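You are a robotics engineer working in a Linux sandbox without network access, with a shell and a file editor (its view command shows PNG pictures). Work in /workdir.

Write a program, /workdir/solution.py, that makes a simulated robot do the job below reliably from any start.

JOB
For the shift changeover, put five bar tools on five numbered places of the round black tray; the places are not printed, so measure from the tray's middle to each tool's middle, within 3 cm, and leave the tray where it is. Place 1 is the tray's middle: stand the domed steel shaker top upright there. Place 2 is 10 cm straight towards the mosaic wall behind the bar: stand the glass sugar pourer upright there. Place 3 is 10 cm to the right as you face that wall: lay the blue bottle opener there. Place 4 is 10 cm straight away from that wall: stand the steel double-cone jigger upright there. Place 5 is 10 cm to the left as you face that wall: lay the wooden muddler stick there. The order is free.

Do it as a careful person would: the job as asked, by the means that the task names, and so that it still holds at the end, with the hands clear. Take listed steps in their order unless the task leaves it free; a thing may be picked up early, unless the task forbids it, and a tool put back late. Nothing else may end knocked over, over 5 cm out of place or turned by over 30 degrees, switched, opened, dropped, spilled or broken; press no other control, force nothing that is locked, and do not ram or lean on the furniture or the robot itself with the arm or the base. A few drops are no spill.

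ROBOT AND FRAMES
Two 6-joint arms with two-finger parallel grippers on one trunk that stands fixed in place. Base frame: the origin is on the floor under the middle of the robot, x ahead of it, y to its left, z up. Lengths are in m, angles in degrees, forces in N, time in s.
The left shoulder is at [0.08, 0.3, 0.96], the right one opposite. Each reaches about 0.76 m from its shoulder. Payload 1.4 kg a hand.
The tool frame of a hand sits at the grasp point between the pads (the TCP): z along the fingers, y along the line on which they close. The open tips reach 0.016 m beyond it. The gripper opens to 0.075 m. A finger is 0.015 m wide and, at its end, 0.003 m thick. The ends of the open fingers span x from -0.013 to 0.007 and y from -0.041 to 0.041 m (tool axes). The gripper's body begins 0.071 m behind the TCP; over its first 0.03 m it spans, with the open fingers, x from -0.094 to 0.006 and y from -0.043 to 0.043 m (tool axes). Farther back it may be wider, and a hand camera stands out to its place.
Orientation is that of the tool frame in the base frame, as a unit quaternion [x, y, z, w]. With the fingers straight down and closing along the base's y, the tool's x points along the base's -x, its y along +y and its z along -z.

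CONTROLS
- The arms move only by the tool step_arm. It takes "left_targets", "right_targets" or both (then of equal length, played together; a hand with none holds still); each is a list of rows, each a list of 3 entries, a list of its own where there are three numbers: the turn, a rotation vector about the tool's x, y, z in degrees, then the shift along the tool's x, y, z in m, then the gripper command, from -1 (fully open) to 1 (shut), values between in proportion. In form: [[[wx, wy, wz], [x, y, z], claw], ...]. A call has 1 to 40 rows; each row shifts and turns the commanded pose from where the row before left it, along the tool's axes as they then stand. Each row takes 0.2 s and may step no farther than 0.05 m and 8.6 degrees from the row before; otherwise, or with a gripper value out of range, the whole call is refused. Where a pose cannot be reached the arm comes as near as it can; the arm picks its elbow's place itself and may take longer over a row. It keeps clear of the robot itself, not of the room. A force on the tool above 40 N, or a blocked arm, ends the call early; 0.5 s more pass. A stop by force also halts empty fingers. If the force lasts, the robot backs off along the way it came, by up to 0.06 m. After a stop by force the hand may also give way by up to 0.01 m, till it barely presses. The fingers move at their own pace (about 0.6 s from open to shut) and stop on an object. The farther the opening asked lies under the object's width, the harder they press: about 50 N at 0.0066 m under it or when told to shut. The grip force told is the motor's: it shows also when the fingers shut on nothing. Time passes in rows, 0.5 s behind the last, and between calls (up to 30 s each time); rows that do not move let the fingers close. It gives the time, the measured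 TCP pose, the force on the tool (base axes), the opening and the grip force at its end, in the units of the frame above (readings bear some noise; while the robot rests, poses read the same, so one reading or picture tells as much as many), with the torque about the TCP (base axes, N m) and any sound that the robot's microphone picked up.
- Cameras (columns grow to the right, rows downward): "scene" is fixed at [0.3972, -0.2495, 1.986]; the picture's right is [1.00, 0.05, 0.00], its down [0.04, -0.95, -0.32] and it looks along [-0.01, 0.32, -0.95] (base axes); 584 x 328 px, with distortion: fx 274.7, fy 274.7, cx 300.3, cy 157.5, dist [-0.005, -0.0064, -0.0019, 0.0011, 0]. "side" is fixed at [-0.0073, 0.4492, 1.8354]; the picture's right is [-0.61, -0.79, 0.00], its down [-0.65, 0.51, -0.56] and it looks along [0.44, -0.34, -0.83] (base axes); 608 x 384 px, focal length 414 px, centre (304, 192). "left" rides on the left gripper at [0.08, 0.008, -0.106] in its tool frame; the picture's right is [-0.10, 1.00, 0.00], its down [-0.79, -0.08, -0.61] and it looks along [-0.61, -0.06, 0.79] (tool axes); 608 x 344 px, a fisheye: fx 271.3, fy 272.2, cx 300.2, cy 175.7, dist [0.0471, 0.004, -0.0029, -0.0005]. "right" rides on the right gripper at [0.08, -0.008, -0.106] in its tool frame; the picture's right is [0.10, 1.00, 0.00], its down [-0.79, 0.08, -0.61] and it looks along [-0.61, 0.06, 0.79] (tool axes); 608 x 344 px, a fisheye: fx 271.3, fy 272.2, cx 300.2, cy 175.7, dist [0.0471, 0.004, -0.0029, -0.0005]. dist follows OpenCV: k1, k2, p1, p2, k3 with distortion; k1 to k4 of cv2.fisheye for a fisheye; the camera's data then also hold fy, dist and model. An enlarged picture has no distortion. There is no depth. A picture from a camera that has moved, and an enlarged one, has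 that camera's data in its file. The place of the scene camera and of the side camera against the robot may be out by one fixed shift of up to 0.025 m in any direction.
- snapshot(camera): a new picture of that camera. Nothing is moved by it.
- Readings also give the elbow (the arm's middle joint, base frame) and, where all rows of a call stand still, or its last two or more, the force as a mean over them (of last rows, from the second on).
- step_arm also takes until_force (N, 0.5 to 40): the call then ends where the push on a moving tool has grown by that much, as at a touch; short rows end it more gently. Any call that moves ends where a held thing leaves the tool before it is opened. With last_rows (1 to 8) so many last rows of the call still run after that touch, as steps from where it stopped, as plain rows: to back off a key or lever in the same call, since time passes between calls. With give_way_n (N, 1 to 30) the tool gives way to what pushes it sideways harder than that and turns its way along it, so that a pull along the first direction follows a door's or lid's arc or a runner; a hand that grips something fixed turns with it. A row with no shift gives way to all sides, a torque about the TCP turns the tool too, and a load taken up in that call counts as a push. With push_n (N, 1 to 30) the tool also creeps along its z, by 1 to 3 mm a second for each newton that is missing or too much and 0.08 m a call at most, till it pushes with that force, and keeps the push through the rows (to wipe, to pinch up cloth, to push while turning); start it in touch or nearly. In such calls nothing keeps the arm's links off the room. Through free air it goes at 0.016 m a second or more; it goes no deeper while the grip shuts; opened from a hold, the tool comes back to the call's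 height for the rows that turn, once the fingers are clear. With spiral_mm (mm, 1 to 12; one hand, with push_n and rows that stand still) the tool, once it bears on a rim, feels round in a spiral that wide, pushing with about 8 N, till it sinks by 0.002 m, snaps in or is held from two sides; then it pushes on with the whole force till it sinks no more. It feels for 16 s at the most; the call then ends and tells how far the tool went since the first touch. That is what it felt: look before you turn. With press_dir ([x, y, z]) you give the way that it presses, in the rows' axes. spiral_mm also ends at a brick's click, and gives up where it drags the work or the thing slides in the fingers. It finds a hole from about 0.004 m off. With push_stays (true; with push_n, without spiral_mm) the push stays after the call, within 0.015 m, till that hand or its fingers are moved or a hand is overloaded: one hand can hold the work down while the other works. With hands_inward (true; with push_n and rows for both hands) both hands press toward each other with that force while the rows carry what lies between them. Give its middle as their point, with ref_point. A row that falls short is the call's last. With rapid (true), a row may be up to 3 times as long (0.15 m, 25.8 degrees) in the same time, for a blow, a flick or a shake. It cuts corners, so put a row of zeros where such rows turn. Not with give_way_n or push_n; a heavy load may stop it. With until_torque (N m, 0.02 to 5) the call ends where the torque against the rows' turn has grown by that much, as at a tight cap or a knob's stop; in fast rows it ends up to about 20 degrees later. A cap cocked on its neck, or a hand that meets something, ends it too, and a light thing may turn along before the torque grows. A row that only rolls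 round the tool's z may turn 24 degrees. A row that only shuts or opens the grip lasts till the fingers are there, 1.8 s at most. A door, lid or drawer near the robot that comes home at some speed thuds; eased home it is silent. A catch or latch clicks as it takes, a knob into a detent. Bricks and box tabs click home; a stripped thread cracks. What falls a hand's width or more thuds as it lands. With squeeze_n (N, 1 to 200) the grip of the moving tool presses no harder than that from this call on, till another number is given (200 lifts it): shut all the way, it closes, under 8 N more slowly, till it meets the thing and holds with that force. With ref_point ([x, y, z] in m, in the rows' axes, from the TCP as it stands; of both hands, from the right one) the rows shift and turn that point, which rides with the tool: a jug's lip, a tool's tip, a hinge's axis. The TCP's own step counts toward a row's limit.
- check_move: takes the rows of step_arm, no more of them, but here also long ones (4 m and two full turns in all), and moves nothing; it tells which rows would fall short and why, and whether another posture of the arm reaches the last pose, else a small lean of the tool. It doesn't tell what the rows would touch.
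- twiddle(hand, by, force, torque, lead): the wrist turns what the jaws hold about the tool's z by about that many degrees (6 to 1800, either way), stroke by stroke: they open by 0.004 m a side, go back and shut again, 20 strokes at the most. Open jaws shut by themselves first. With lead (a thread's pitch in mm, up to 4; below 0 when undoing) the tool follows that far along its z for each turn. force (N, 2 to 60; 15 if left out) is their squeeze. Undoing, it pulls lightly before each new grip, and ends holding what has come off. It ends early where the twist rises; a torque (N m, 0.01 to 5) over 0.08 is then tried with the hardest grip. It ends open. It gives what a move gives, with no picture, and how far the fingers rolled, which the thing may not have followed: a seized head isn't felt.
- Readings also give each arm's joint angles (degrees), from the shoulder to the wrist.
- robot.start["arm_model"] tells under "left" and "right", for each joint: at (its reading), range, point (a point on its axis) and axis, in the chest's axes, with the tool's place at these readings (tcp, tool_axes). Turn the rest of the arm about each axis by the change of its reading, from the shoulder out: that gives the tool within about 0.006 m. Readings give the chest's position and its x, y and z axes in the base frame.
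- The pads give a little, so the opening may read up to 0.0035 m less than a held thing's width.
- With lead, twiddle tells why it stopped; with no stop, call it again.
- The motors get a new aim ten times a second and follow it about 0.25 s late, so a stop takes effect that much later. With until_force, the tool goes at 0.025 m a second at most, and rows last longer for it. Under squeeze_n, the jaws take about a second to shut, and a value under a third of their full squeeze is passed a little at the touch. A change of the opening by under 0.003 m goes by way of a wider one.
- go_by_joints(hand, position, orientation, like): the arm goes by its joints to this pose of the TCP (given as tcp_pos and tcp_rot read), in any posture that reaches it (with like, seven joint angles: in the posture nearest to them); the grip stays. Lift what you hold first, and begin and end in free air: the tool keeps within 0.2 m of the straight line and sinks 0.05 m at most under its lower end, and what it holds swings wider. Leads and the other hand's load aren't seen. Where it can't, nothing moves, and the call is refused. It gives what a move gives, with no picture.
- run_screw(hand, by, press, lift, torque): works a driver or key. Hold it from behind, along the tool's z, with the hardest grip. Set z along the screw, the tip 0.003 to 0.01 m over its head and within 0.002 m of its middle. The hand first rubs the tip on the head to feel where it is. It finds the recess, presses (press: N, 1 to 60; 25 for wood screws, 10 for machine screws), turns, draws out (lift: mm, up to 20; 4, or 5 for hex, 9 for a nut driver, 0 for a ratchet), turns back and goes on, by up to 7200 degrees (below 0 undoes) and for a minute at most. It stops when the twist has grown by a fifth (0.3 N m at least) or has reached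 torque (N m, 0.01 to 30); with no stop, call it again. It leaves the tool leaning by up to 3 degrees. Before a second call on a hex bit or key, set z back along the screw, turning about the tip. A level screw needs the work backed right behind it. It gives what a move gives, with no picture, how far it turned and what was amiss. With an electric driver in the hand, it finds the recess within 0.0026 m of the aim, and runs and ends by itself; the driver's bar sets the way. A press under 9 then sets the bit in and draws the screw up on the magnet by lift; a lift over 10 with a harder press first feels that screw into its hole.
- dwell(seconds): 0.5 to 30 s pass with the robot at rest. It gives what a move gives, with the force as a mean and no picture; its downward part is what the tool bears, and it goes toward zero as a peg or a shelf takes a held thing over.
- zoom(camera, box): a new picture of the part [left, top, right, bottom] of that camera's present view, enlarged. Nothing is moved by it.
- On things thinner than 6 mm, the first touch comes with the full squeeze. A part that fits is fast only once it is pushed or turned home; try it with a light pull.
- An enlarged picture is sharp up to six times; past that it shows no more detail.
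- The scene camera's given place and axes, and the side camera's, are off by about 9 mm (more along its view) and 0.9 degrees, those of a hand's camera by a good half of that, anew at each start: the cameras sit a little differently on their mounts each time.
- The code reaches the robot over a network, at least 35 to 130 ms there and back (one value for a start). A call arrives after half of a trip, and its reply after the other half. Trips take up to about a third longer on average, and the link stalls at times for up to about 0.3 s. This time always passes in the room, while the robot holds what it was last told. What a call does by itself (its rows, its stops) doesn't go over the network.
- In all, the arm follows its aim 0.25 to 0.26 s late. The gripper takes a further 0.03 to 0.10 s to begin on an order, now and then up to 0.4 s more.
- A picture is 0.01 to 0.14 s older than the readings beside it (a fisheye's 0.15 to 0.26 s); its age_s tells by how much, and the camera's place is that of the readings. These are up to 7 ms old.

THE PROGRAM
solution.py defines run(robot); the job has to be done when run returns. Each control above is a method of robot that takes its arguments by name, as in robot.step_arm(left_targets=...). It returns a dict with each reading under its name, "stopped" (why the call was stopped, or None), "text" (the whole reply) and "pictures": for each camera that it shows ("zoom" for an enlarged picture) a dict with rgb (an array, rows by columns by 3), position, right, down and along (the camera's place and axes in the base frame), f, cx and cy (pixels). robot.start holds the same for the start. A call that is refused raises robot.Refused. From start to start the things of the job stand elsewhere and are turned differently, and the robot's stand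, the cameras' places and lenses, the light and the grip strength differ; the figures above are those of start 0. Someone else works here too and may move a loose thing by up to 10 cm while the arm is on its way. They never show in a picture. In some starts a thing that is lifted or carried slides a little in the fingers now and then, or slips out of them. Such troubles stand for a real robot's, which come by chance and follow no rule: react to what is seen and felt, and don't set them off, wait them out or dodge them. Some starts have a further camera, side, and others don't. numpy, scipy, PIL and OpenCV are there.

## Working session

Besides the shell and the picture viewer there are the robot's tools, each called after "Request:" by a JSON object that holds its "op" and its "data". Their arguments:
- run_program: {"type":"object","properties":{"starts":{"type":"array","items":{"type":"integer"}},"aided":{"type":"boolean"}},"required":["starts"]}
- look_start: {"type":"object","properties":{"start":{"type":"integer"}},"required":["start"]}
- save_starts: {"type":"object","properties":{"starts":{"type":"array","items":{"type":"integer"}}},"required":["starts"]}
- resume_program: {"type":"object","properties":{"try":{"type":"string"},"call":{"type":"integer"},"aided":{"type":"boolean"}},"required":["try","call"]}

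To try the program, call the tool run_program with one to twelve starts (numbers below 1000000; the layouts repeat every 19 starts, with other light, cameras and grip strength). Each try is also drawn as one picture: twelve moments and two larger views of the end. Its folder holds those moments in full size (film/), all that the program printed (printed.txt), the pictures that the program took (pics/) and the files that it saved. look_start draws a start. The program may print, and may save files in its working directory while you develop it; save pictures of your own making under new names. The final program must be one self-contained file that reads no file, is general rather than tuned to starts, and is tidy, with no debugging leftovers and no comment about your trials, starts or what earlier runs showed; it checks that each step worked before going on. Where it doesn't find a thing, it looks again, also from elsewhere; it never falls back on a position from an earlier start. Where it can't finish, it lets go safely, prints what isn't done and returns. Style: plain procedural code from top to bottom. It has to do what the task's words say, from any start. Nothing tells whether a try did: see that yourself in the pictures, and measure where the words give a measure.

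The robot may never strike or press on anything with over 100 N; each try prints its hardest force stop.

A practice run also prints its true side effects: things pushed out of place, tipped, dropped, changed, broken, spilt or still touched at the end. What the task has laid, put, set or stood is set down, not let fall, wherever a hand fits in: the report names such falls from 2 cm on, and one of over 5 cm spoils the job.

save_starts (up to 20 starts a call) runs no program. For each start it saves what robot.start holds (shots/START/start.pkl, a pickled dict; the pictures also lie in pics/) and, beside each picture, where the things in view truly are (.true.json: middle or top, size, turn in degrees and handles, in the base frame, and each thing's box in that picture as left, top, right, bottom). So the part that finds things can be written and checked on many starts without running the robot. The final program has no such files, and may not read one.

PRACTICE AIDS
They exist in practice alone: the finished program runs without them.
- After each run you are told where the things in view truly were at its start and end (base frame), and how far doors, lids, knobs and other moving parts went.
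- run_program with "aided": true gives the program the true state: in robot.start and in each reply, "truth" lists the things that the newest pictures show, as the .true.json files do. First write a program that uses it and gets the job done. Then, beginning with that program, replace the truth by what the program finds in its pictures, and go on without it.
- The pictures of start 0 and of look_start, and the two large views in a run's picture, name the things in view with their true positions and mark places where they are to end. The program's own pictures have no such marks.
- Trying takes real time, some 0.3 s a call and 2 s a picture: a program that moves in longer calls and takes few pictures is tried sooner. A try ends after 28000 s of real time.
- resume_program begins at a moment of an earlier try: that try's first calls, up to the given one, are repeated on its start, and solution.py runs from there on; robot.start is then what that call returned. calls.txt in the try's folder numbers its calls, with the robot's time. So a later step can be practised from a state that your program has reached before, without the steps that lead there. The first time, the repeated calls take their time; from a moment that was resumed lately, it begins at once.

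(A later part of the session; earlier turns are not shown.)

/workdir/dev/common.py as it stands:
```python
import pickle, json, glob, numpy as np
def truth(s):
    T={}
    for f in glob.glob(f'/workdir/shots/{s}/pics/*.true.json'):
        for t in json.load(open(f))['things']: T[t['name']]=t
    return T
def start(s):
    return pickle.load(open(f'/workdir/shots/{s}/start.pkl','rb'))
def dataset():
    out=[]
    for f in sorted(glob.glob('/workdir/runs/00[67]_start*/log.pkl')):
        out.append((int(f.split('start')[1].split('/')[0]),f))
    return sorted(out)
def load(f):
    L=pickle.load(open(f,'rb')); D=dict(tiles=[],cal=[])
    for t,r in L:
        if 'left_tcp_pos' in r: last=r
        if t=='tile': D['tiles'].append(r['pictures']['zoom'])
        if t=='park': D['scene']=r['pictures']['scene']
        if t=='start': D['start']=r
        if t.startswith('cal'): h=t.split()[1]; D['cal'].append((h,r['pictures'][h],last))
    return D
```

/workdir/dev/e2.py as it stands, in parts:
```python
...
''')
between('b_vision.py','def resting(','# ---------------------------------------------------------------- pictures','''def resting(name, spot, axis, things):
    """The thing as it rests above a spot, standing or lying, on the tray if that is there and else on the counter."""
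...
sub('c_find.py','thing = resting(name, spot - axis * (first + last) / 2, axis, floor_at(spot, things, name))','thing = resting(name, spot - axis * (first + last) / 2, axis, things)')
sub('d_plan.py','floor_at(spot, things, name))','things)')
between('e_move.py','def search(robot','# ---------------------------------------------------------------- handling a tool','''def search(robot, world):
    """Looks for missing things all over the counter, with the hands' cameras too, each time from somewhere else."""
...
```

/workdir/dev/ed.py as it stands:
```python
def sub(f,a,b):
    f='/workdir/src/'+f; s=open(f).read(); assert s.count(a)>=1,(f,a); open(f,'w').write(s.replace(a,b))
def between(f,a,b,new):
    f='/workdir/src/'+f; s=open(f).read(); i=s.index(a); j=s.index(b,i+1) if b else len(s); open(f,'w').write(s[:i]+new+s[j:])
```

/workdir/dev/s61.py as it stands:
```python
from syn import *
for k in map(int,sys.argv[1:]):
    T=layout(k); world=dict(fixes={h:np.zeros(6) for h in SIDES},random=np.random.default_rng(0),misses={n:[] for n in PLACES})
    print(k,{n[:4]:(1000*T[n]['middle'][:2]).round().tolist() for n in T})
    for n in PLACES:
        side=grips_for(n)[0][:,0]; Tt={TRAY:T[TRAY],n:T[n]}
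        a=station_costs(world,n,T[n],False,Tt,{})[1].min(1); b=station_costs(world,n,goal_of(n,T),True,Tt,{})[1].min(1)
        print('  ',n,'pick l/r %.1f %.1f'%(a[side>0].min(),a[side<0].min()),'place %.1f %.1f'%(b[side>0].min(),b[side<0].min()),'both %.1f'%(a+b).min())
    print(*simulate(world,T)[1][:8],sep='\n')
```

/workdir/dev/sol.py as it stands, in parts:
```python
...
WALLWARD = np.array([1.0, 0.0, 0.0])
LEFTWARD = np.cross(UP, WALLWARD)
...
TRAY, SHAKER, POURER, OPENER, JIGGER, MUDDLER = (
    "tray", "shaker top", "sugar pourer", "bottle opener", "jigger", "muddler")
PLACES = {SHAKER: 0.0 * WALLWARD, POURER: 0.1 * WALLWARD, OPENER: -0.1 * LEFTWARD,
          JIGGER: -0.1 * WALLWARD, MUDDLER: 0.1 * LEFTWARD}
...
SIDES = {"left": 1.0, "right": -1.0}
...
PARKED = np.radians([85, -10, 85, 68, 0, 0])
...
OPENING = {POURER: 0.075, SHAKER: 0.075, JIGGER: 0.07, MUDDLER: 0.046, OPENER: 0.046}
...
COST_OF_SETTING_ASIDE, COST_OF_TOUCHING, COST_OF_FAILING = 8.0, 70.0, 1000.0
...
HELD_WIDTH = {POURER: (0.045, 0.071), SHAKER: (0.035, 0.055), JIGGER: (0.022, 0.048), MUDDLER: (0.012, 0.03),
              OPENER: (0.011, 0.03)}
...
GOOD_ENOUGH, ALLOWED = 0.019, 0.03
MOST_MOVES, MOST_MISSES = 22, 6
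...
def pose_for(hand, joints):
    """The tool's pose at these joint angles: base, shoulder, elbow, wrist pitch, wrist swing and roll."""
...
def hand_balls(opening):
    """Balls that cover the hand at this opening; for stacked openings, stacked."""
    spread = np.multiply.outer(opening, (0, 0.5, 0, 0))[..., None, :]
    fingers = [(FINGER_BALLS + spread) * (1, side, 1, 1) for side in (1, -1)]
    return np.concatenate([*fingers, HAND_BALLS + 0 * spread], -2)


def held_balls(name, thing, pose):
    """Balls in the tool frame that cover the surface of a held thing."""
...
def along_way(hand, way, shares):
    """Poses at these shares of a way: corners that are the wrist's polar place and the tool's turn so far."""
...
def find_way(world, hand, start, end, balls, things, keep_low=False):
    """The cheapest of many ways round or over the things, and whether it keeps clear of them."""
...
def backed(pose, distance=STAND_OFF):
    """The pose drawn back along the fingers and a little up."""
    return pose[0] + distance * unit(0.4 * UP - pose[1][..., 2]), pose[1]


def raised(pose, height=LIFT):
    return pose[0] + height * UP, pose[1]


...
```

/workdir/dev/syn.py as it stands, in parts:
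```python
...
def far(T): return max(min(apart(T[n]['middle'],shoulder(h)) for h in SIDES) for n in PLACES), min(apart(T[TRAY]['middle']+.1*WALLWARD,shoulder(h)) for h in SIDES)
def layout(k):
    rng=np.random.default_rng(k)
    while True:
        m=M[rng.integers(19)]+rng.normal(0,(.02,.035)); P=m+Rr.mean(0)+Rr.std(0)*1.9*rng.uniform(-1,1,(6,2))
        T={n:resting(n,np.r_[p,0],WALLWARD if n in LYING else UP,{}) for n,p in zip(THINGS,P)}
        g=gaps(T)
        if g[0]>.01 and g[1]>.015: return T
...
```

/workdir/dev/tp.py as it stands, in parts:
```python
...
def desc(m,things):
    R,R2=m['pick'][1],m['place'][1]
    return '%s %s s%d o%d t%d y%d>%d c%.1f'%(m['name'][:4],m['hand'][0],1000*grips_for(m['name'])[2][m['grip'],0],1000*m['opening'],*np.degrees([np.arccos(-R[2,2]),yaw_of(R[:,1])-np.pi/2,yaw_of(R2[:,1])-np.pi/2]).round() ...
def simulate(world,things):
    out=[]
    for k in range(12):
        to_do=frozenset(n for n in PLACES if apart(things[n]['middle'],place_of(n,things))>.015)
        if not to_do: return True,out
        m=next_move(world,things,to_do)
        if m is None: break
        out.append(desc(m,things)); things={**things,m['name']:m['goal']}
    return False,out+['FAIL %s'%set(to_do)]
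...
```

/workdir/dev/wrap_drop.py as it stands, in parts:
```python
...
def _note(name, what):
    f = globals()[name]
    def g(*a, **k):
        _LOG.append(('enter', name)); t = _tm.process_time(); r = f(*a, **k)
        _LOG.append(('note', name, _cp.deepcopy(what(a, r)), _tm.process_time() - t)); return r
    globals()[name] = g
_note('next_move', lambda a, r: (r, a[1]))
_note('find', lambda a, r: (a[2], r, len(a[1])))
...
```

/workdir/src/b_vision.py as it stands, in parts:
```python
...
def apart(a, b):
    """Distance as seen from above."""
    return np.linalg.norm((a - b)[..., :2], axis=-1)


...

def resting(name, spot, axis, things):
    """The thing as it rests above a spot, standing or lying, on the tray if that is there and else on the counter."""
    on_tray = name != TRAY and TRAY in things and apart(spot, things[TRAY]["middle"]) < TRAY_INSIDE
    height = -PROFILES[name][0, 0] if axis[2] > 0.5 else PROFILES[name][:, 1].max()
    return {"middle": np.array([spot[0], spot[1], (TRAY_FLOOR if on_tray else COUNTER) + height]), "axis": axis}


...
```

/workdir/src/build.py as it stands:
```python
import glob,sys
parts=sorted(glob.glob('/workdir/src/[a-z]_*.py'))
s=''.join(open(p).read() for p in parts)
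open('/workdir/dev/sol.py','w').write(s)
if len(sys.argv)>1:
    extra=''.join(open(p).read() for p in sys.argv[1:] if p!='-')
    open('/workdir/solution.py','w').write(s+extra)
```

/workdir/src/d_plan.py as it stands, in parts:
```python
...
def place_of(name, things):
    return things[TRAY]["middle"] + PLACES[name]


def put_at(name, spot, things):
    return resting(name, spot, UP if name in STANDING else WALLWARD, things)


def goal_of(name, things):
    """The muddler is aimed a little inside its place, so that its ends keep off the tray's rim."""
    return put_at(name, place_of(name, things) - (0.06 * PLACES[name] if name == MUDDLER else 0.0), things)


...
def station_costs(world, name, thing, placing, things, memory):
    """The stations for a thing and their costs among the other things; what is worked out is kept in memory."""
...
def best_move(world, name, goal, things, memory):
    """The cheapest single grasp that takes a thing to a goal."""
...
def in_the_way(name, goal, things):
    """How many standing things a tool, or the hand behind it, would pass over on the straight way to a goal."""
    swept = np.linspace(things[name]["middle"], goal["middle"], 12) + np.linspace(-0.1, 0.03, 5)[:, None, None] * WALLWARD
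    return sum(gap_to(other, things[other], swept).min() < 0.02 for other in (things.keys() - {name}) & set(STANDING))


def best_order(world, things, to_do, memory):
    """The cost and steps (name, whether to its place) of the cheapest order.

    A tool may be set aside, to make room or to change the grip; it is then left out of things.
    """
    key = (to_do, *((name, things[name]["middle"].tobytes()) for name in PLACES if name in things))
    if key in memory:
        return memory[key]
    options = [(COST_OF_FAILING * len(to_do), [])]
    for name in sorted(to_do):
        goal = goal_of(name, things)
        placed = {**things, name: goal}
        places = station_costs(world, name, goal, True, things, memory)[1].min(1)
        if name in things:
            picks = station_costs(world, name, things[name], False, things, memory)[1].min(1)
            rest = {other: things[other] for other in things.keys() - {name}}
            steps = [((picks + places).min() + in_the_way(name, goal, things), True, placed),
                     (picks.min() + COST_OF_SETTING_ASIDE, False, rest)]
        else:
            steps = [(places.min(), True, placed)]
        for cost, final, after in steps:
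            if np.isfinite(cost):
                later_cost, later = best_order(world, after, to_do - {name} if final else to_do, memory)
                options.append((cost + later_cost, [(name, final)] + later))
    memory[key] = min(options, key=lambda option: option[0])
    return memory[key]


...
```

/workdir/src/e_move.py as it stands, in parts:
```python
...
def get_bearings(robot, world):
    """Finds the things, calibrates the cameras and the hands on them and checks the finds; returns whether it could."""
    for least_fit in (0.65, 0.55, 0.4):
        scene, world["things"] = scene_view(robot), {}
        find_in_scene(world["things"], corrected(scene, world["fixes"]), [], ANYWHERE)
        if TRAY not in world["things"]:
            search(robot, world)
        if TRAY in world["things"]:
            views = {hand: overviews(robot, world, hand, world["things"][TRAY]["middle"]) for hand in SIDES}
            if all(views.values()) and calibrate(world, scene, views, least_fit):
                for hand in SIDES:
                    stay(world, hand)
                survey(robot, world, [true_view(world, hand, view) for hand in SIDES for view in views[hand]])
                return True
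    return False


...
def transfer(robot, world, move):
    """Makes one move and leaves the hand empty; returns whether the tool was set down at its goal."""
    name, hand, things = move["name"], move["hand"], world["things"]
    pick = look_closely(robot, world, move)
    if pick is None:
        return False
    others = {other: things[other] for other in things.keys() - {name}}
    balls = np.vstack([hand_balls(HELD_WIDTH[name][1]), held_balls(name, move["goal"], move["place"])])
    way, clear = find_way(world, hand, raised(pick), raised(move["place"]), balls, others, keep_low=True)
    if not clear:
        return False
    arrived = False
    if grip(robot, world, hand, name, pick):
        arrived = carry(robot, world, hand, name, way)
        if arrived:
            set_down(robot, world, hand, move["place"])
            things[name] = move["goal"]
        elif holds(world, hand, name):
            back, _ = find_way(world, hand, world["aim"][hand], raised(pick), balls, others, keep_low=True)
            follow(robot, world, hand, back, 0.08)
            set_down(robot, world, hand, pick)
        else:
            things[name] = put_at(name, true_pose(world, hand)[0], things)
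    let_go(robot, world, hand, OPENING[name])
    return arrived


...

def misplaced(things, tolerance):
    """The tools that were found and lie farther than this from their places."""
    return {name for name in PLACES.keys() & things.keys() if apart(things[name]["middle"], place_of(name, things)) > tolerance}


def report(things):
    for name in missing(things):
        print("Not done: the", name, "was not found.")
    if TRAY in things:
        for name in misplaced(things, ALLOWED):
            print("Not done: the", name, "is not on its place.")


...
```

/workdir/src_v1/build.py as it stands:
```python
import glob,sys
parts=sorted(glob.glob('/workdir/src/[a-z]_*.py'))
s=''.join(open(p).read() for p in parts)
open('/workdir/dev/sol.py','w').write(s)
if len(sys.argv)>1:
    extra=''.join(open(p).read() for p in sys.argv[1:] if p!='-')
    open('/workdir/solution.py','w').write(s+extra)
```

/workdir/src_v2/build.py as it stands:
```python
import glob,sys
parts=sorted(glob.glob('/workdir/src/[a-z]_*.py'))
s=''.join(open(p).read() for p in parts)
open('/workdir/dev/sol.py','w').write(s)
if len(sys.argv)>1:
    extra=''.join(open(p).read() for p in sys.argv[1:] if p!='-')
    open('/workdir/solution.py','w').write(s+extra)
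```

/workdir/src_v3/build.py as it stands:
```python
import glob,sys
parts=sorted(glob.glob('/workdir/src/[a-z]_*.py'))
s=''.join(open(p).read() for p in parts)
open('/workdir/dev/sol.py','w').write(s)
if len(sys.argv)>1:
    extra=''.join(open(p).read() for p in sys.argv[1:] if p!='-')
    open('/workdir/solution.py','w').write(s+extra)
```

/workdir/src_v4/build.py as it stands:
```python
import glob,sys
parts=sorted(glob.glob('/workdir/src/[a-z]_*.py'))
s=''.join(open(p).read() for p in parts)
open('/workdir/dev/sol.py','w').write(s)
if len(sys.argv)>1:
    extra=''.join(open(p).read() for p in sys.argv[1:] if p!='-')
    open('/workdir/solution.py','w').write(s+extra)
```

```bash
cd /workdir/dev; python - <<'EOF'
from ed import *
between('d_plan.py','def best_order(',None,'''def best_order(world, things, to_do, direct, memory):
    """The cost and steps (name, whether to its place) of the cheapest order.

    A tool that need not go direct may be set aside, to make room or to change the grip; it is then left out of things.
    """
    key = (to_do, direct, *((name, things[name]["middle"].tobytes()) for name in PLACES if name in things))
    if key in memory:
        return memory[key]
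    options = [(COST_OF_FAILING * len(to_do), [])]
    for name in sorted(to_do):
        goal = goal_of(name, things)
        placed = {**things, name: goal}
        places = station_costs(world, name, goal, True, things, memory)[1].min(1)
        if name in things:
            picks = station_costs(world, name, things[name], False, things, memory)[1].min(1)
            rest = {other: things[other] for other in things.keys() - {name}}
            steps = [((picks + places).min() + in_the_way(name, goal, things), True, placed),
                     (np.inf if name in direct else picks.min() + COST_OF_SETTING_ASIDE, False, rest)]
        else:
            steps = [(places.min(), True, placed)]
        for cost, final, after in steps:
            if np.isfinite(cost):
                later_cost, later = best_order(world, after, to_do - {name} if final else to_do, direct, memory)
                options.append((cost + later_cost, [(name, final)] + later))
    memory[key] = min(options, key=lambda option: option[0])
    return memory[key]


def move_aside(world, name, things, to_do, direct, memory):
    """The move to that free spot, on the tray or beside it, from which the rest goes best; its cost includes the rest."""
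    beside = [ahead * WALLWARD + aside * LEFTWARD for ahead in (-0.09, -0.02) for aside in (-0.4, -0.32, -0.25, 0.25, 0.32, 0.4)]
    moves = [best_move(world, name, put_at(name, things[TRAY]["middle"] + offset, things), things, memory)
             for offset in [0.9 * place for place in PLACES.values()] + beside]
    for move in moves:
        if np.isfinite(move["cost"]):
            move["cost"] += best_order(world, {**things, name: move["goal"]}, to_do, direct, memory)[0]
    return min(moves, key=lambda move: move["cost"])


def next_move(world, things, to_do):
    """The move to make now, or None if no tool can be brought nearer to its place."""
    memory, direct = {}, frozenset()
    for name in sorted(PLACES.keys() & things.keys() - to_do):
        cost = best_order(world, things, to_do, direct, memory)[0]
        if cost > COST_OF_FAILING and best_order(world, things, to_do | {name}, direct, memory)[0] < cost - COST_OF_FAILING / 2:
            to_do |= {name}
    steps = best_order(world, things, to_do, direct, memory)[1]
    while steps:
        name, final = steps[0]
        if final:
            return best_move(world, name, goal_of(name, things), things, memory)
        direct |= {name}
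        move = move_aside(world, name, things, to_do, direct, memory)
        cost, steps = best_order(world, things, to_do, direct, memory)
        if move["cost"] + COST_OF_SETTING_ASIDE / 2 < cost:
            return move
    return None
''')
EOF
cd ../src; python build.py; cd ../dev; python s61.py 61 82 | grep -v "pick l/r";  (timeout 500 python syn.py 0 130 > o0 2>&1 &); timeout 500 python syn.py 1 130 > o1 2>&1; cat o0 o1 | awk '{print $2,$3}' | sort | uniq -c; cat o0 o1 | grep '|' | cut -c1-330
```

```text
61 {'tray': [626.0, 160.0], 'mudd': [614.0, 432.0], 'bott': [480.0, -228.0], 'suga': [577.0, -115.0], 'shak': [463.0, -80.0], 'jigg': [655.0, 500.0]}
suga l s0 o75 t72 y-60>-10 c1.6
jigg l s0 o70 t54 y10>-20 c0.7
mudd l s0 o52 t36 y0>0 c0.9
shak l s0 o75 t45 y-40>-30 c0.8
bott r s0 o52 t30 y0>0 c5.1 ASIDE[-0.09 -0.25]
bott l s0 o56 t42 y-15>0 c4.6
82 {'tray': [712.0, 140.0], 'mudd': [730.0, 375.0], 'bott': [596.0, -209.0], 'suga': [664.0, -138.0], 'shak': [547.0, -88.0], 'jigg': [570.0, 460.0]}
mudd l s25 o52 t51 y0>-8 c14.0
shak l s0 o75 t60 y-40>-10 c2.1
jigg l s0 o70 t45 y20>-20 c0.4
FAIL {'bottle opener', 'sugar pourer'}
      1 FAIL 3
      4 FAIL 4
      1 FAIL 5
    105 ok 5
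     10 ok 6
      2 ok 7
82 FAIL 3 max 14 [0.674 0.769] mudd l s25 o52 t51 y0>-8 c14.0 | shak l s0 o75 t60 y-40>-10 c2.1 | jigg l s0 o70 t45 y20>-20 c0.4 | FAIL {'sugar pourer', 'bottle opener'}
84 ok 7 max 23 [0.73  0.735] mudd l s25 o52 t39 y0>0 c6.2 | suga r s0 o75 t84 y30>20 c22.6 ASIDE[-0.09  0.  ] | suga l s0 o75 t84 y-10>-10 c2.8 | shak l s0 o75 t57 y-40>-10 c1.0 | bott r s0 o52 t39 y0>0 c14.4 ASIDE[-0.09 -0.25] | bott l s25 o56 t48 y-15>0 c11.8 | jigg l s0 o70 t66 y20>-20 c2.0
110 ok 7 max 42 [0.727 0.734] shak r s0 o75 t60 y10>40 c42.4 ASIDE[-0.09  0.  ] | suga r s0 o75 t81 y10>20 c36.3 ASIDE[-0.09 -0.25] | suga l s0 o75 t87 y-40>-30 c4.1 | shak l s0 o75 t57 y-20>-20 c0.8 | bott r s0 o52 t51 y0>8 c10.6 | mudd l s75 o52 t48 y0>8 c16.0 | jigg l s0 o70 t66 y20>-20 c2.7
114 FAIL 4 max 9 [0.775 0.679] mudd r s25 o56 t45 y15>-8 c9.4 | shak r s0 o75 t45 y-10>10 c0.4 | bott r s0 o52 t33 y0>0 c1.4 | jigg l s0 o70 t63 y0>-40 c1.1 | FAIL {'sugar pourer'}
15 FAIL 4 max 10 [0.77  0.609] mudd l s25 o52 t45 y0>-8 c9.6 | shak r s0 o75 t57 y10>40 c0.8 | bott r s0 o52 t39 y0>0 c1.9 | jigg l s0 o70 t51 y20>-20 c0.6 | FAIL {'sugar pourer'}
19 FAIL 4 max 14 [0.843 0.672] shak r s0 o75 t57 y10>40 c1.0 | bott r s0 o52 t45 y0>8 c4.3 | mudd l s75 o52 t45 y0>8 c14.3 | jigg l s6 o70 t69 y20>-30 c8.3 | FAIL {'sugar pourer'}
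47 FAIL 5 max 1011 [0.776 0.733] mudd l s75 o52 t54 y0>0 c56.1 | shak r s0 o75 t57 y10>40 c1011.4 ASIDE[-0.09  0.  ] | shak l s0 o75 t57 y-20>-20 c0.8 | bott r s0 o52 t51 y0>8 c9.3 | jigg l s0 o70 t48 y20>-20 c0.5 | FAIL {'sugar pourer'}
115 FAIL 4 max 11 [0.67  0.784] mudd l s25 o52 t48 y0>-8 c10.7 | shak r s0 o75 t69 y10>30 c7.6 | bott r s0 o52 t48 y0>8 c6.4 | jigg l s0 o70 t51 y10>-30 c0.5 | FAIL {'sugar pourer'}
```

```bash
cd /workdir/dev; cp o0 o0.old; cp o1 o1.old; python - <<'EOF'
from ed import *
between('d_plan.py','def best_order(',None,'''def best_order(world, things, to_do, movable, memory):
    """The cost and steps (name, whether to its place) of the cheapest order.

    A movable tool may be set aside once, to make room or to change the grip; it is then left out of things.
    """
    key = (to_do, movable, *((name, things[name]["middle"].tobytes()) for name in PLACES if name in things))
    if key in memory:
        return memory[key]
    best = (COST_OF_FAILING * len(to_do), [])
    for name, final in [(name, True) for name in sorted(to_do)] + [(name, False) for name in sorted(movable)]:
        picks = station_costs(world, name, things[name], False, things, memory)[1].min(1) if name in things else 0.0
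        if final:
            goal = goal_of(name, things)
            places = station_costs(world, name, goal, True, things, memory)[1].min(1)
            cost = (picks + places).min() + (in_the_way(name, goal, things) if name in things else 0)
            after = {**things, name: goal}, to_do - {name}
        else:
            cost = picks.min() + COST_OF_SETTING_ASIDE
            after = without(name, things), to_do | {name}
        if cost < best[0]:
            later_cost, later = best_order(world, *after, movable - {name}, memory)
            best = min(best, (cost + later_cost, [(name, final)] + later))
    memory[key] = best
    return best


def move_aside(world, name, things, to_do, movable, memory):
    """The move to that free spot, on the tray or beside it, from which the rest goes best; its cost includes the rest."""
    beside = [ahead * WALLWARD + side * aside * LEFTWARD
              for ahead in (-0.09, -0.02) for side in (1, -1) for aside in (0.25, 0.32, 0.4)]
    moves = [best_move(world, name, put_at(name, things[TRAY]["middle"] + offset, things), things, memory)
             for offset in [0.9 * place for place in PLACES.values()] + beside]
    for move in moves:
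        if np.isfinite(move["cost"]):
            move["cost"] += best_order(world, {**things, name: move["goal"]}, to_do | {name}, movable, memory)[0]
    return min(moves, key=lambda move: move["cost"])


def misplaced(things, tolerance):
    """The tools that were found and lie farther than this from their places."""
    return {name for name in PLACES.keys() & things.keys() if apart(things[name]["middle"], place_of(name, things)) > tolerance}


def next_move(world):
    """The move to make now, or None if no tool can be brought nearer to its place."""
    things, memory = world["things"], {}
    movable = frozenset(name for name in PLACES.keys() & things.keys() if len(world["misses"][name]) < MOST_MISSES)
    to_do = movable & misplaced(things, GOOD_ENOUGH)
    steps = best_order(world, things, to_do, movable, memory)[1]
    while steps:
        name, final = steps[0]
        if final:
            return best_move(world, name, goal_of(name, things), things, memory)
        movable -= {name}
        move = move_aside(world, name, things, to_do, movable, memory)
        cost, steps = best_order(world, things, to_do, movable, memory)
        if move["cost"] + COST_OF_SETTING_ASIDE / 2 < cost:
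            return move
    return None
''')
sub('b_vision.py','def resting(','''def without(name, things):
    return {other: thing for other, thing in things.items() if other != name}


def resting(''')
sub('e_move.py','    others = {other: things[other] for other in things.keys() - {name}}\n','    others = without(name, things)\n')
between('e_move.py','def misplaced(','def report(','')
sub('e_move.py','''        if TRAY not in world["things"]:
            break
        to_do = {name for name in misplaced(world["things"], GOOD_ENOUGH) if len(world["misses"][name]) < MOST_MISSES}
        move = next_move(world, world["things"], frozenset(to_do))
''','''        move = next_move(world) if TRAY in world["things"] else None
''')
sub('../dev/tp.py','m=next_move(world,things,to_do)','m=next_move({**world,"things":things})')
for f in('wrap.py','wrap_drop.py'): sub('../dev/'+f,"_note('next_move', lambda a, r: (r, a[1]))","_note('next_move', lambda a, r: (r, a[0]['things']))")
EOF
cd ../src; python build.py; cd ../dev;  (timeout 550 python syn.py 0 130 > o0 2>&1 &); timeout 550 python syn.py 1 130 > o1 2>&1; cat o0 o1 | awk '{print $2,$3}' | sort | uniq -c; cat o0 o1 | grep '|' | cut -c1-130; diff <(cut -c1-20 o0 o1) <(cut -c1-20 o0.old o1.old) | head -30
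```

```text
      1 FAIL 3
      4 FAIL 4
      1 FAIL 5
    106 ok 5
     11 ok 6
      2 ok 7
Binary files /dev/fd/63 and /dev/fd/62 differgrep: (standard input): binary file matches
```

```bash
cd /workdir/dev; sleep 20; wc -l o0 o1 o0.old o1.old; cat o0 o1 | grep -a '|' | cut -c1-130; diff -a <(cut -c1-16 o0 o1) <(cut -c1-16 o0.old o1.old) | head -30;  (python tp.py 0 > o0 &) ; python tp.py 1 > o1; sleep 5; cat o0 o1 | cut -c1-250 | awk '{print $1, $NF, gsub(/\|/,"")+1}' | tr '\n' ';'
```

```text
   63 o0
   65 o1
   64 o0.old
   65 o1.old
  257 total
82 FAIL 3 max 14 [0.674 0.769] mudd l s25 o52 t51 y0>-8 c14.0 | shak l s0 o75 t60 y-40>-10 c2.1 | jigg l s0 o70 t45 y20>-20 c0.4 |
84 ok 7 max 23 [0.73  0.735] mudd l s25 o52 t39 y0>0 c6.2 | suga r s0 o75 t84 y30>20 c22.6 ASIDE[-0.09  0.  ] | suga l s0 o75 t84 
110 ok 7 max 42 [0.727 0.734] shak r s0 o75 t60 y10>40 c42.4 ASIDE[-0.09  0.  ] | suga r s0 o75 t81 y10>20 c36.3 ASIDE[-0.09 -0.25
114 FAIL 4 max 9 [0.775 0.679] mudd r s25 o56 t45 y15>-8 c9.4 | shak r s0 o75 t45 y-10>10 c0.4 | bott r s0 o52 t33 y0>0 c1.4 | jig
15 FAIL 4 max 10 [0.77  0.609] mudd l s25 o52 t45 y0>-8 c9.6 | shak r s0 o75 t57 y10>40 c0.8 | bott r s0 o52 t39 y0>0 c1.9 | jigg 
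19 FAIL 4 max 14 [0.843 0.672] shak r s0 o75 t57 y10>40 c1.0 | bott r s0 o52 t45 y0>8 c4.3 | mudd l s75 o52 t45 y0>8 c14.3 | jigg 
47 FAIL 5 max 1011 [0.776 0.733] mudd l s75 o52 t54 y0>0 c56.1 | shak r s0 o75 t57 y10>40 c1011.4 ASIDE[-0.09  0.  ] | shak l s0 o
115 FAIL 4 max 11 [0.67  0.784] mudd l s25 o52 t48 y0>-8 c10.7 | shak r s0 o75 t69 y10>30 c7.6 | bott r s0 o52 t48 y0>8 c6.4 | jig
63c63,64
< 
---
> 124 ok 5 max 12 
> 126 ok 5 max 3 [
0 10s 5;2 9s 5;4 20s 6;6 9s 5;8 8s 5;10 7s 5;12 9s 5;14 8s 5;1 11s 5;3 10s 5;5 9s 5;7 11s 5;9 8s 5;11 8s 5;13 8s 5;15 8s 5;17 9s 5;
```

```bash
cd /workdir/dev; cat > syn2.py <<'EOF'
from syn import *
def sim2(world):
    out=[]; things=world['things']
    for k in range(MOST_MOVES):
        m=next_move(world)
        if m is None: break
        h,n=m['hand'],m['name']; parked=pose_for(h,PARKED*(SIDES[h],1,1,1,1,1)); tag=''
        if not find_way(world,h,parked,backed(m['pick']),hand_balls(m['opening']),things)[1]: tag=' NOAPPROACH'
        else:
            balls=np.vstack([hand_balls(HELD_WIDTH[n][1]),held_balls(n,m['goal'],m['place'])])
            way,clear=find_way(world,h,raised(m['pick']),raised(m['place']),balls,without(n,things),keep_low=True)
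            top=along_way(h,way,np.linspace(0,1,30))[0][:,2].max()-m['pick'][0][2]
            if not clear: tag=' NOWAY'
        d=desc(m,things)+tag
        if tag: world['misses'][n].append(m['grip'])
        else:
            things[n]=m['goal']
            if top>.09: d+=' HIGH%d'%(1000*top)
            if not find_way(world,h,backed(m['place']),parked,hand_balls(OPENING[n]),things)[1]: d+=' NOBACK'
        out.append(d)
    return not misplaced(things,.015),out
for k in range(int(sys.argv[1]),int(sys.argv[2]),2):
    T=layout(k)
    if max(far(T))>.76: continue
    world=dict(things=T,fixes={h:np.zeros(6) for h in SIDES},random=np.random.default_rng(0),misses={n:[] for n in PLACES})
    ok,out=sim2(world); s=' | '.join(out)
    print(k,'ok' if ok else 'FAIL',len(out),s if not ok or 'NO' in s or 'HIGH' in s else '',flush=True)
EOF
(python syn2.py 200 400 > p0 2>&1 &); (python syn2.py 201 400 > p1 2>&1 &) ; sleep 570; cat p0 p1 | awk '{print $2,$3}' | sort | uniq -c
```

```text
     35 ok 5
      2 ok 6
      2 ok 7
```

```bash
cd /workdir/src; python build.py ../dev/wrap.py
```

```text
(no output)
```

Request:
{"op": "run_program", "data": {"starts": [95,96,97,98,99,100,101,102,103,104,105,106], "aided": true}}

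```text
start 95: the program ran to its end; ended at 351 s after 140 calls; force stops 0; side effects: none; picture: runs/025_start95/film.png
truly, at the start (base frame, m): shaker top middle [0.401, -0.261, 0.946], turned 151.0 degrees; round tray middle [0.527, 0.028, 0.912], turned -90.0 degrees; sugar pourer middle [0.514, -0.212, 0.967], turned 91.0 degrees; bottle opener middle [0.499, -0.364, 0.912], turned 0.0 degrees; jigger middle [0.499, 0.541, 0.944], turned -11.0 degrees; muddler middle [0.521, 0.391, 0.914], turned 0.0 degrees
truly, at the end (base frame, m): shaker top middle [0.532, 0.028, 0.95], turned -179.0 degrees; round tray middle [0.527, 0.028, 0.912], turned -90.0 degrees; sugar pourer middle [0.626, 0.024, 0.971], turned 111.0 degrees; bottle opener middle [0.531, -0.072, 0.916], turned 2.0 degrees; jigger middle [0.433, 0.027, 0.948], turned -70.0 degrees; muddler middle [0.528, 0.121, 0.918], turned 0.0 degrees

start 96: the program ran to its end; ended at 440 s after 199 calls; force stops 0; side effects: none; picture: runs/025_start96/film.png
truly, at the start (base frame, m): shaker top middle [0.505, -0.155, 0.946], turned -44.0 degrees; round tray middle [0.485, 0.106, 0.912], turned -90.0 degrees; sugar pourer middle [0.734, -0.088, 0.967], turned -174.0 degrees; bottle opener middle [0.529, -0.372, 0.912], turned 0.0 degrees; jigger middle [0.454, 0.34, 0.944], turned 107.0 degrees; muddler middle [0.604, 0.37, 0.914], turned 0.0 degrees
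truly, at the end (base frame, m): shaker top middle [0.483, 0.102, 0.95], turned -34.0 degrees; round tray middle [0.485, 0.106, 0.912], turned -90.0 degrees; sugar pourer middle [0.589, 0.107, 0.971], turned -133.0 degrees; bottle opener middle [0.488, 0.007, 0.916], turned 3.0 degrees; jigger middle [0.389, 0.11, 0.948], turned 67.0 degrees; muddler middle [0.485, 0.2, 0.918], turned 0.0 degrees

start 97: the program ran to its end; ended at 370 s after 155 calls; force stops 0; side effects: none; picture: runs/025_start97/film.png
truly, at the start (base frame, m): shaker top middle [0.507, -0.153, 0.946], turned 44.0 degrees; round tray middle [0.476, 0.127, 0.912], turned -90.0 degrees; sugar pourer middle [0.649, -0.229, 0.967], turned -172.0 degrees; bottle opener middle [0.528, -0.409, 0.912], turned 0.0 degrees; jigger middle [0.622, 0.547, 0.944], turned -95.0 degrees; muddler middle [0.561, 0.379, 0.914], turned 0.0 degrees
truly, at the end (base frame, m): shaker top middle [0.48, 0.126, 0.95], turned 64.0 degrees; round tray middle [0.476, 0.127, 0.912], turned -90.0 degrees; sugar pourer middle [0.584, 0.128, 0.971], turned -143.0 degrees; bottle opener middle [0.475, 0.028, 0.916], turned 3.0 degrees; jigger middle [0.381, 0.126, 0.948], turned -145.0 degrees; muddler middle [0.476, 0.22, 0.918], turned 0.0 degrees

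start 98: the program ran to its end; ended at 349 s after 160 calls; force stops 0; side effects: none; picture: runs/025_start98/film.png
truly, at the start (base frame, m): shaker top middle [0.408, -0.197, 0.946], turned -145.0 degrees; round tray middle [0.513, 0.081, 0.912], turned -90.0 degrees; sugar pourer middle [0.649, -0.158, 0.967], turned 103.0 degrees; bottle opener middle [0.485, -0.369, 0.912], turned 0.0 degrees; jigger middle [0.464, 0.424, 0.944], turned 88.0 degrees; muddler middle [0.558, 0.308, 0.914], turned 0.0 degrees
truly, at the end (base frame, m): shaker top middle [0.522, 0.079, 0.95], turned -125.0 degrees; round tray middle [0.513, 0.081, 0.912], turned -90.0 degrees; sugar pourer middle [0.623, 0.079, 0.971], turned 123.0 degrees; bottle opener middle [0.522, -0.021, 0.916], turned 1.0 degrees; jigger middle [0.417, 0.08, 0.948], turned 38.0 degrees; muddler middle [0.512, 0.174, 0.918], turned 0.0 degrees

start 99: the program ran to its end; ended at 402 s after 168 calls; force stops 0; side effects: none; picture: runs/025_start99/film.png
truly, at the start (base frame, m): shaker top middle [0.458, -0.048, 0.946], turned -98.0 degrees; round tray middle [0.54, 0.275, 0.912], turned -90.0 degrees; sugar pourer middle [0.669, -0.069, 0.967], turned -29.0 degrees; bottle opener middle [0.463, -0.207, 0.912], turned 0.0 degrees; jigger middle [0.545, 0.681, 0.944], turned 86.0 degrees; muddler middle [0.426, 0.575, 0.914], turned 0.0 degrees
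truly, at the end (base frame, m): shaker top middle [0.542, 0.271, 0.95], turned -58.0 degrees; round tray middle [0.54, 0.275, 0.912], turned -90.0 degrees; sugar pourer middle [0.646, 0.271, 0.971], turned 1.0 degrees; bottle opener middle [0.544, 0.171, 0.916], turned 1.0 degrees; jigger middle [0.445, 0.277, 0.948], turned 47.0 degrees; muddler middle [0.541, 0.367, 0.918], turned 0.0 degrees

start 100: the program ran to its end; ended at 367 s after 156 calls; force stops 0; side effects: none; picture: runs/025_start100/film.png
truly, at the start (base frame, m): shaker top middle [0.476, -0.11, 0.946], turned -84.0 degrees; round tray middle [0.542, 0.144, 0.912], turned -90.0 degrees; sugar pourer middle [0.622, -0.251, 0.967], turned 143.0 degrees; bottle opener middle [0.513, -0.373, 0.912], turned 0.0 degrees; jigger middle [0.582, 0.558, 0.944], turned 58.0 degrees; muddler middle [0.592, 0.391, 0.914], turned 0.0 degrees
truly, at the end (base frame, m): shaker top middle [0.547, 0.144, 0.95], turned -55.0 degrees; round tray middle [0.542, 0.144, 0.912], turned -90.0 degrees; sugar pourer middle [0.645, 0.149, 0.971], turned -176.0 degrees; bottle opener middle [0.541, 0.045, 0.916], turned 0.0 degrees; jigger middle [0.455, 0.152, 0.948], turned 17.0 degrees; muddler middle [0.547, 0.241, 0.918], turned 0.0 degrees

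start 101: the program ran to its end; ended at 466 s after 203 calls; force stops 0; side effects: none; picture: runs/025_start101/film.png
truly, at the start (base frame, m): shaker top middle [0.48, -0.21, 0.946], turned 12.0 degrees; round tray middle [0.549, 0.041, 0.912], turned -90.0 degrees; sugar pourer middle [0.695, -0.248, 0.967], turned -65.0 degrees; bottle opener middle [0.499, -0.439, 0.912], turned 0.0 degrees; jigger middle [0.545, 0.431, 0.944], turned 59.0 degrees; muddler middle [0.572, 0.246, 0.914], turned 0.0 degrees
truly, at the end (base frame, m): shaker top middle [0.55, 0.04, 0.95], turned 33.0 degrees; round tray middle [0.549, 0.041, 0.912], turned -90.0 degrees; sugar pourer middle [0.652, 0.04, 0.971], turned -76.0 degrees; bottle opener middle [0.554, -0.059, 0.916], turned 1.0 degrees; jigger middle [0.453, 0.039, 0.948], turned 6.0 degrees; muddler middle [0.55, 0.134, 0.918], turned 1.0 degrees

start 102: the program ran to its end; ended at 569 s after 245 calls; force stops 0; side effects: none; picture: runs/025_start102/film.png
truly, at the start (base frame, m): shaker top middle [0.425, -0.195, 0.946], turned 168.0 degrees; round tray middle [0.61, 0.071, 0.912], turned -90.0 degrees; sugar pourer middle [0.641, -0.188, 0.967], turned 122.0 degrees; bottle opener middle [0.476, -0.412, 0.912], turned 0.0 degrees; jigger middle [0.482, 0.442, 0.944], turned 74.0 degrees; muddler middle [0.526, 0.384, 0.914], turned 0.0 degrees
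truly, at the end (base frame, m): shaker top middle [0.61, 0.069, 0.95], turned -165.0 degrees; round tray middle [0.61, 0.071, 0.912], turned -90.0 degrees; sugar pourer middle [0.713, 0.073, 0.971], turned 113.0 degrees; bottle opener middle [0.61, -0.027, 0.916], turned 0.0 degrees; jigger middle [0.514, 0.072, 0.948], turned 24.0 degrees; muddler middle [0.612, 0.165, 0.918], turned 0.0 degrees

start 103: the program ran to its end; ended at 348 s after 139 calls; force stops 0; side effects: none; picture: runs/025_start103/film.png
truly, at the start (base frame, m): shaker top middle [0.491, -0.178, 0.946], turned 10.0 degrees; round tray middle [0.579, 0.058, 0.912], turned -90.0 degrees; sugar pourer middle [0.635, -0.195, 0.967], turned -155.0 degrees; bottle opener middle [0.571, -0.296, 0.912], turned 0.0 degrees; jigger middle [0.596, 0.375, 0.944], turned 64.0 degrees; muddler middle [0.525, 0.291, 0.914], turned 0.0 degrees
truly, at the end (base frame, m): shaker top middle [0.585, 0.055, 0.95], turned 19.0 degrees; round tray middle [0.579, 0.058, 0.912], turned -90.0 degrees; sugar pourer middle [0.684, 0.056, 0.971], turned -115.0 degrees; bottle opener middle [0.584, -0.043, 0.916], turned 3.0 degrees; jigger middle [0.485, 0.059, 0.948], turned 25.0 degrees; muddler middle [0.581, 0.15, 0.918], turned 0.0 degrees

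start 104: the program ran to its end; ended at 349 s after 141 calls; force stops 0; side effects: none; picture: runs/025_start104/film.png
truly, at the start (base frame, m): shaker top middle [0.468, -0.203, 0.946], turned 175.0 degrees; round tray middle [0.498, 0.138, 0.912], turned -90.0 degrees; sugar pourer middle [0.58, -0.159, 0.967], turned 144.0 degrees; bottle opener middle [0.666, -0.265, 0.912], turned 0.0 degrees; jigger middle [0.678, 0.498, 0.944], turned 149.0 degrees; muddler middle [0.646, 0.386, 0.914], turned 0.0 degrees
truly, at the end (base frame, m): shaker top middle [0.507, 0.143, 0.95], turned -155.0 degrees; round tray middle [0.498, 0.138, 0.912], turned -90.0 degrees; sugar pourer middle [0.606, 0.14, 0.971], turned 164.0 degrees; bottle opener middle [0.505, 0.038, 0.916], turned 0.0 degrees; jigger middle [0.401, 0.145, 0.948], turned 101.0 degrees; muddler middle [0.499, 0.232, 0.918], turned 1.0 degrees

start 105: the program ran to its end; ended at 359 s after 155 calls; force stops 0; side effects: none; picture: runs/025_start105/film.png
truly, at the start (base frame, m): shaker top middle [0.487, -0.367, 0.946], turned 179.0 degrees; round tray middle [0.566, -0.102, 0.912], turned -90.0 degrees; sugar pourer middle [0.662, -0.473, 0.967], turned -59.0 degrees; bottle opener middle [0.495, -0.472, 0.912], turned 0.0 degrees; jigger middle [0.647, 0.296, 0.944], turned 102.0 degrees; muddler middle [0.602, 0.15, 0.914], turned 0.0 degrees
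truly, at the end (base frame, m): shaker top middle [0.576, -0.1, 0.95], turned -143.0 degrees; round tray middle [0.566, -0.102, 0.912], turned -90.0 degrees; sugar pourer middle [0.665, -0.102, 0.971], turned -31.0 degrees; bottle opener middle [0.567, -0.201, 0.916], turned 1.0 degrees; jigger middle [0.468, -0.1, 0.948], turned 64.0 degrees; muddler middle [0.566, -0.007, 0.918], turned -8.0 degrees

start 106: the program ran to its end; ended at 360 s after 149 calls; force stops 0; side effects: none; picture: runs/025_start106/film.png
truly, at the start (base frame, m): shaker top middle [0.62, -0.224, 0.946], turned -67.0 degrees; round tray middle [0.623, 0.049, 0.912], turned -90.0 degrees; sugar pourer middle [0.803, -0.208, 0.967], turned -176.0 degrees; bottle opener middle [0.742, -0.368, 0.912], turned 0.0 degrees; jigger middle [0.704, 0.514, 0.944], turned 105.0 degrees; muddler middle [0.635, 0.341, 0.914], turned 0.0 degrees
truly, at the end (base frame, m): shaker top middle [0.629, 0.047, 0.95], turned -47.0 degrees; round tray middle [0.623, 0.049, 0.912], turned -90.0 degrees; sugar pourer middle [0.732, 0.05, 0.971], turned -147.0 degrees; bottle opener middle [0.634, -0.051, 0.916], turned 1.0 degrees; jigger middle [0.532, 0.051, 0.948], turned 56.0 degrees; muddler middle [0.624, 0.143, 0.918], turned 0.0 degrees
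```

```bash
cd /workdir/dev; python st.py 025 2>&1 | tail -40; cat p0 p1 | awk '{print $2,$3}' | sort | uniq -c | sort -rn | head; grep -hE "FAIL|NO|HIGH" p0 p1 | head -20; pgrep -af syn2
```

```text
025_start95 moves 5 worst  7 mudd 
025_start96 moves 6 worst  5 mudd 69 mudd: row 10 (left hand): the held thing left the tool; t | 69 mudd carry FAILED | 90 HANDSEARCH
025_start97 moves 5 worst  8 suga 
025_start98 moves 5 worst 10 suga 90 look shak 0.41 [-1 0 0]
025_start99 moves 6 worst  8 mudd 
025_start100 moves 5 worst 15 jigg 
025_start101 moves 6 worst  7 mudd 71 suga: row 13 (right hand): the held thing left the tool;  | 71 suga carry FAILED | 92 HANDSEARCH
025_start102 moves 7 worst  6 mudd 93 suga: row 11 (right hand): the held thing left the tool;  | 93 suga carry FAILED | 114 HANDSEARCH | 161 shak: row 12 (left hand): the held thing left the tool; t | 161 shak carry FAILED | 182 HANDSEARCH
025_start103 moves 5 worst  8 mudd 
025_start104 moves 5 worst 10 shak 
025_start105 moves 5 worst 10 shak 88 look shak 0.36 [-1 -2 -1]
025_start106 moves 5 worst 11 bott 61 look shak 0.39 [-2 2 0] | 107 look bott 0.40 [-5 5 -4]
     79 ok 5
      7 ok 6
      2 ok 7
```

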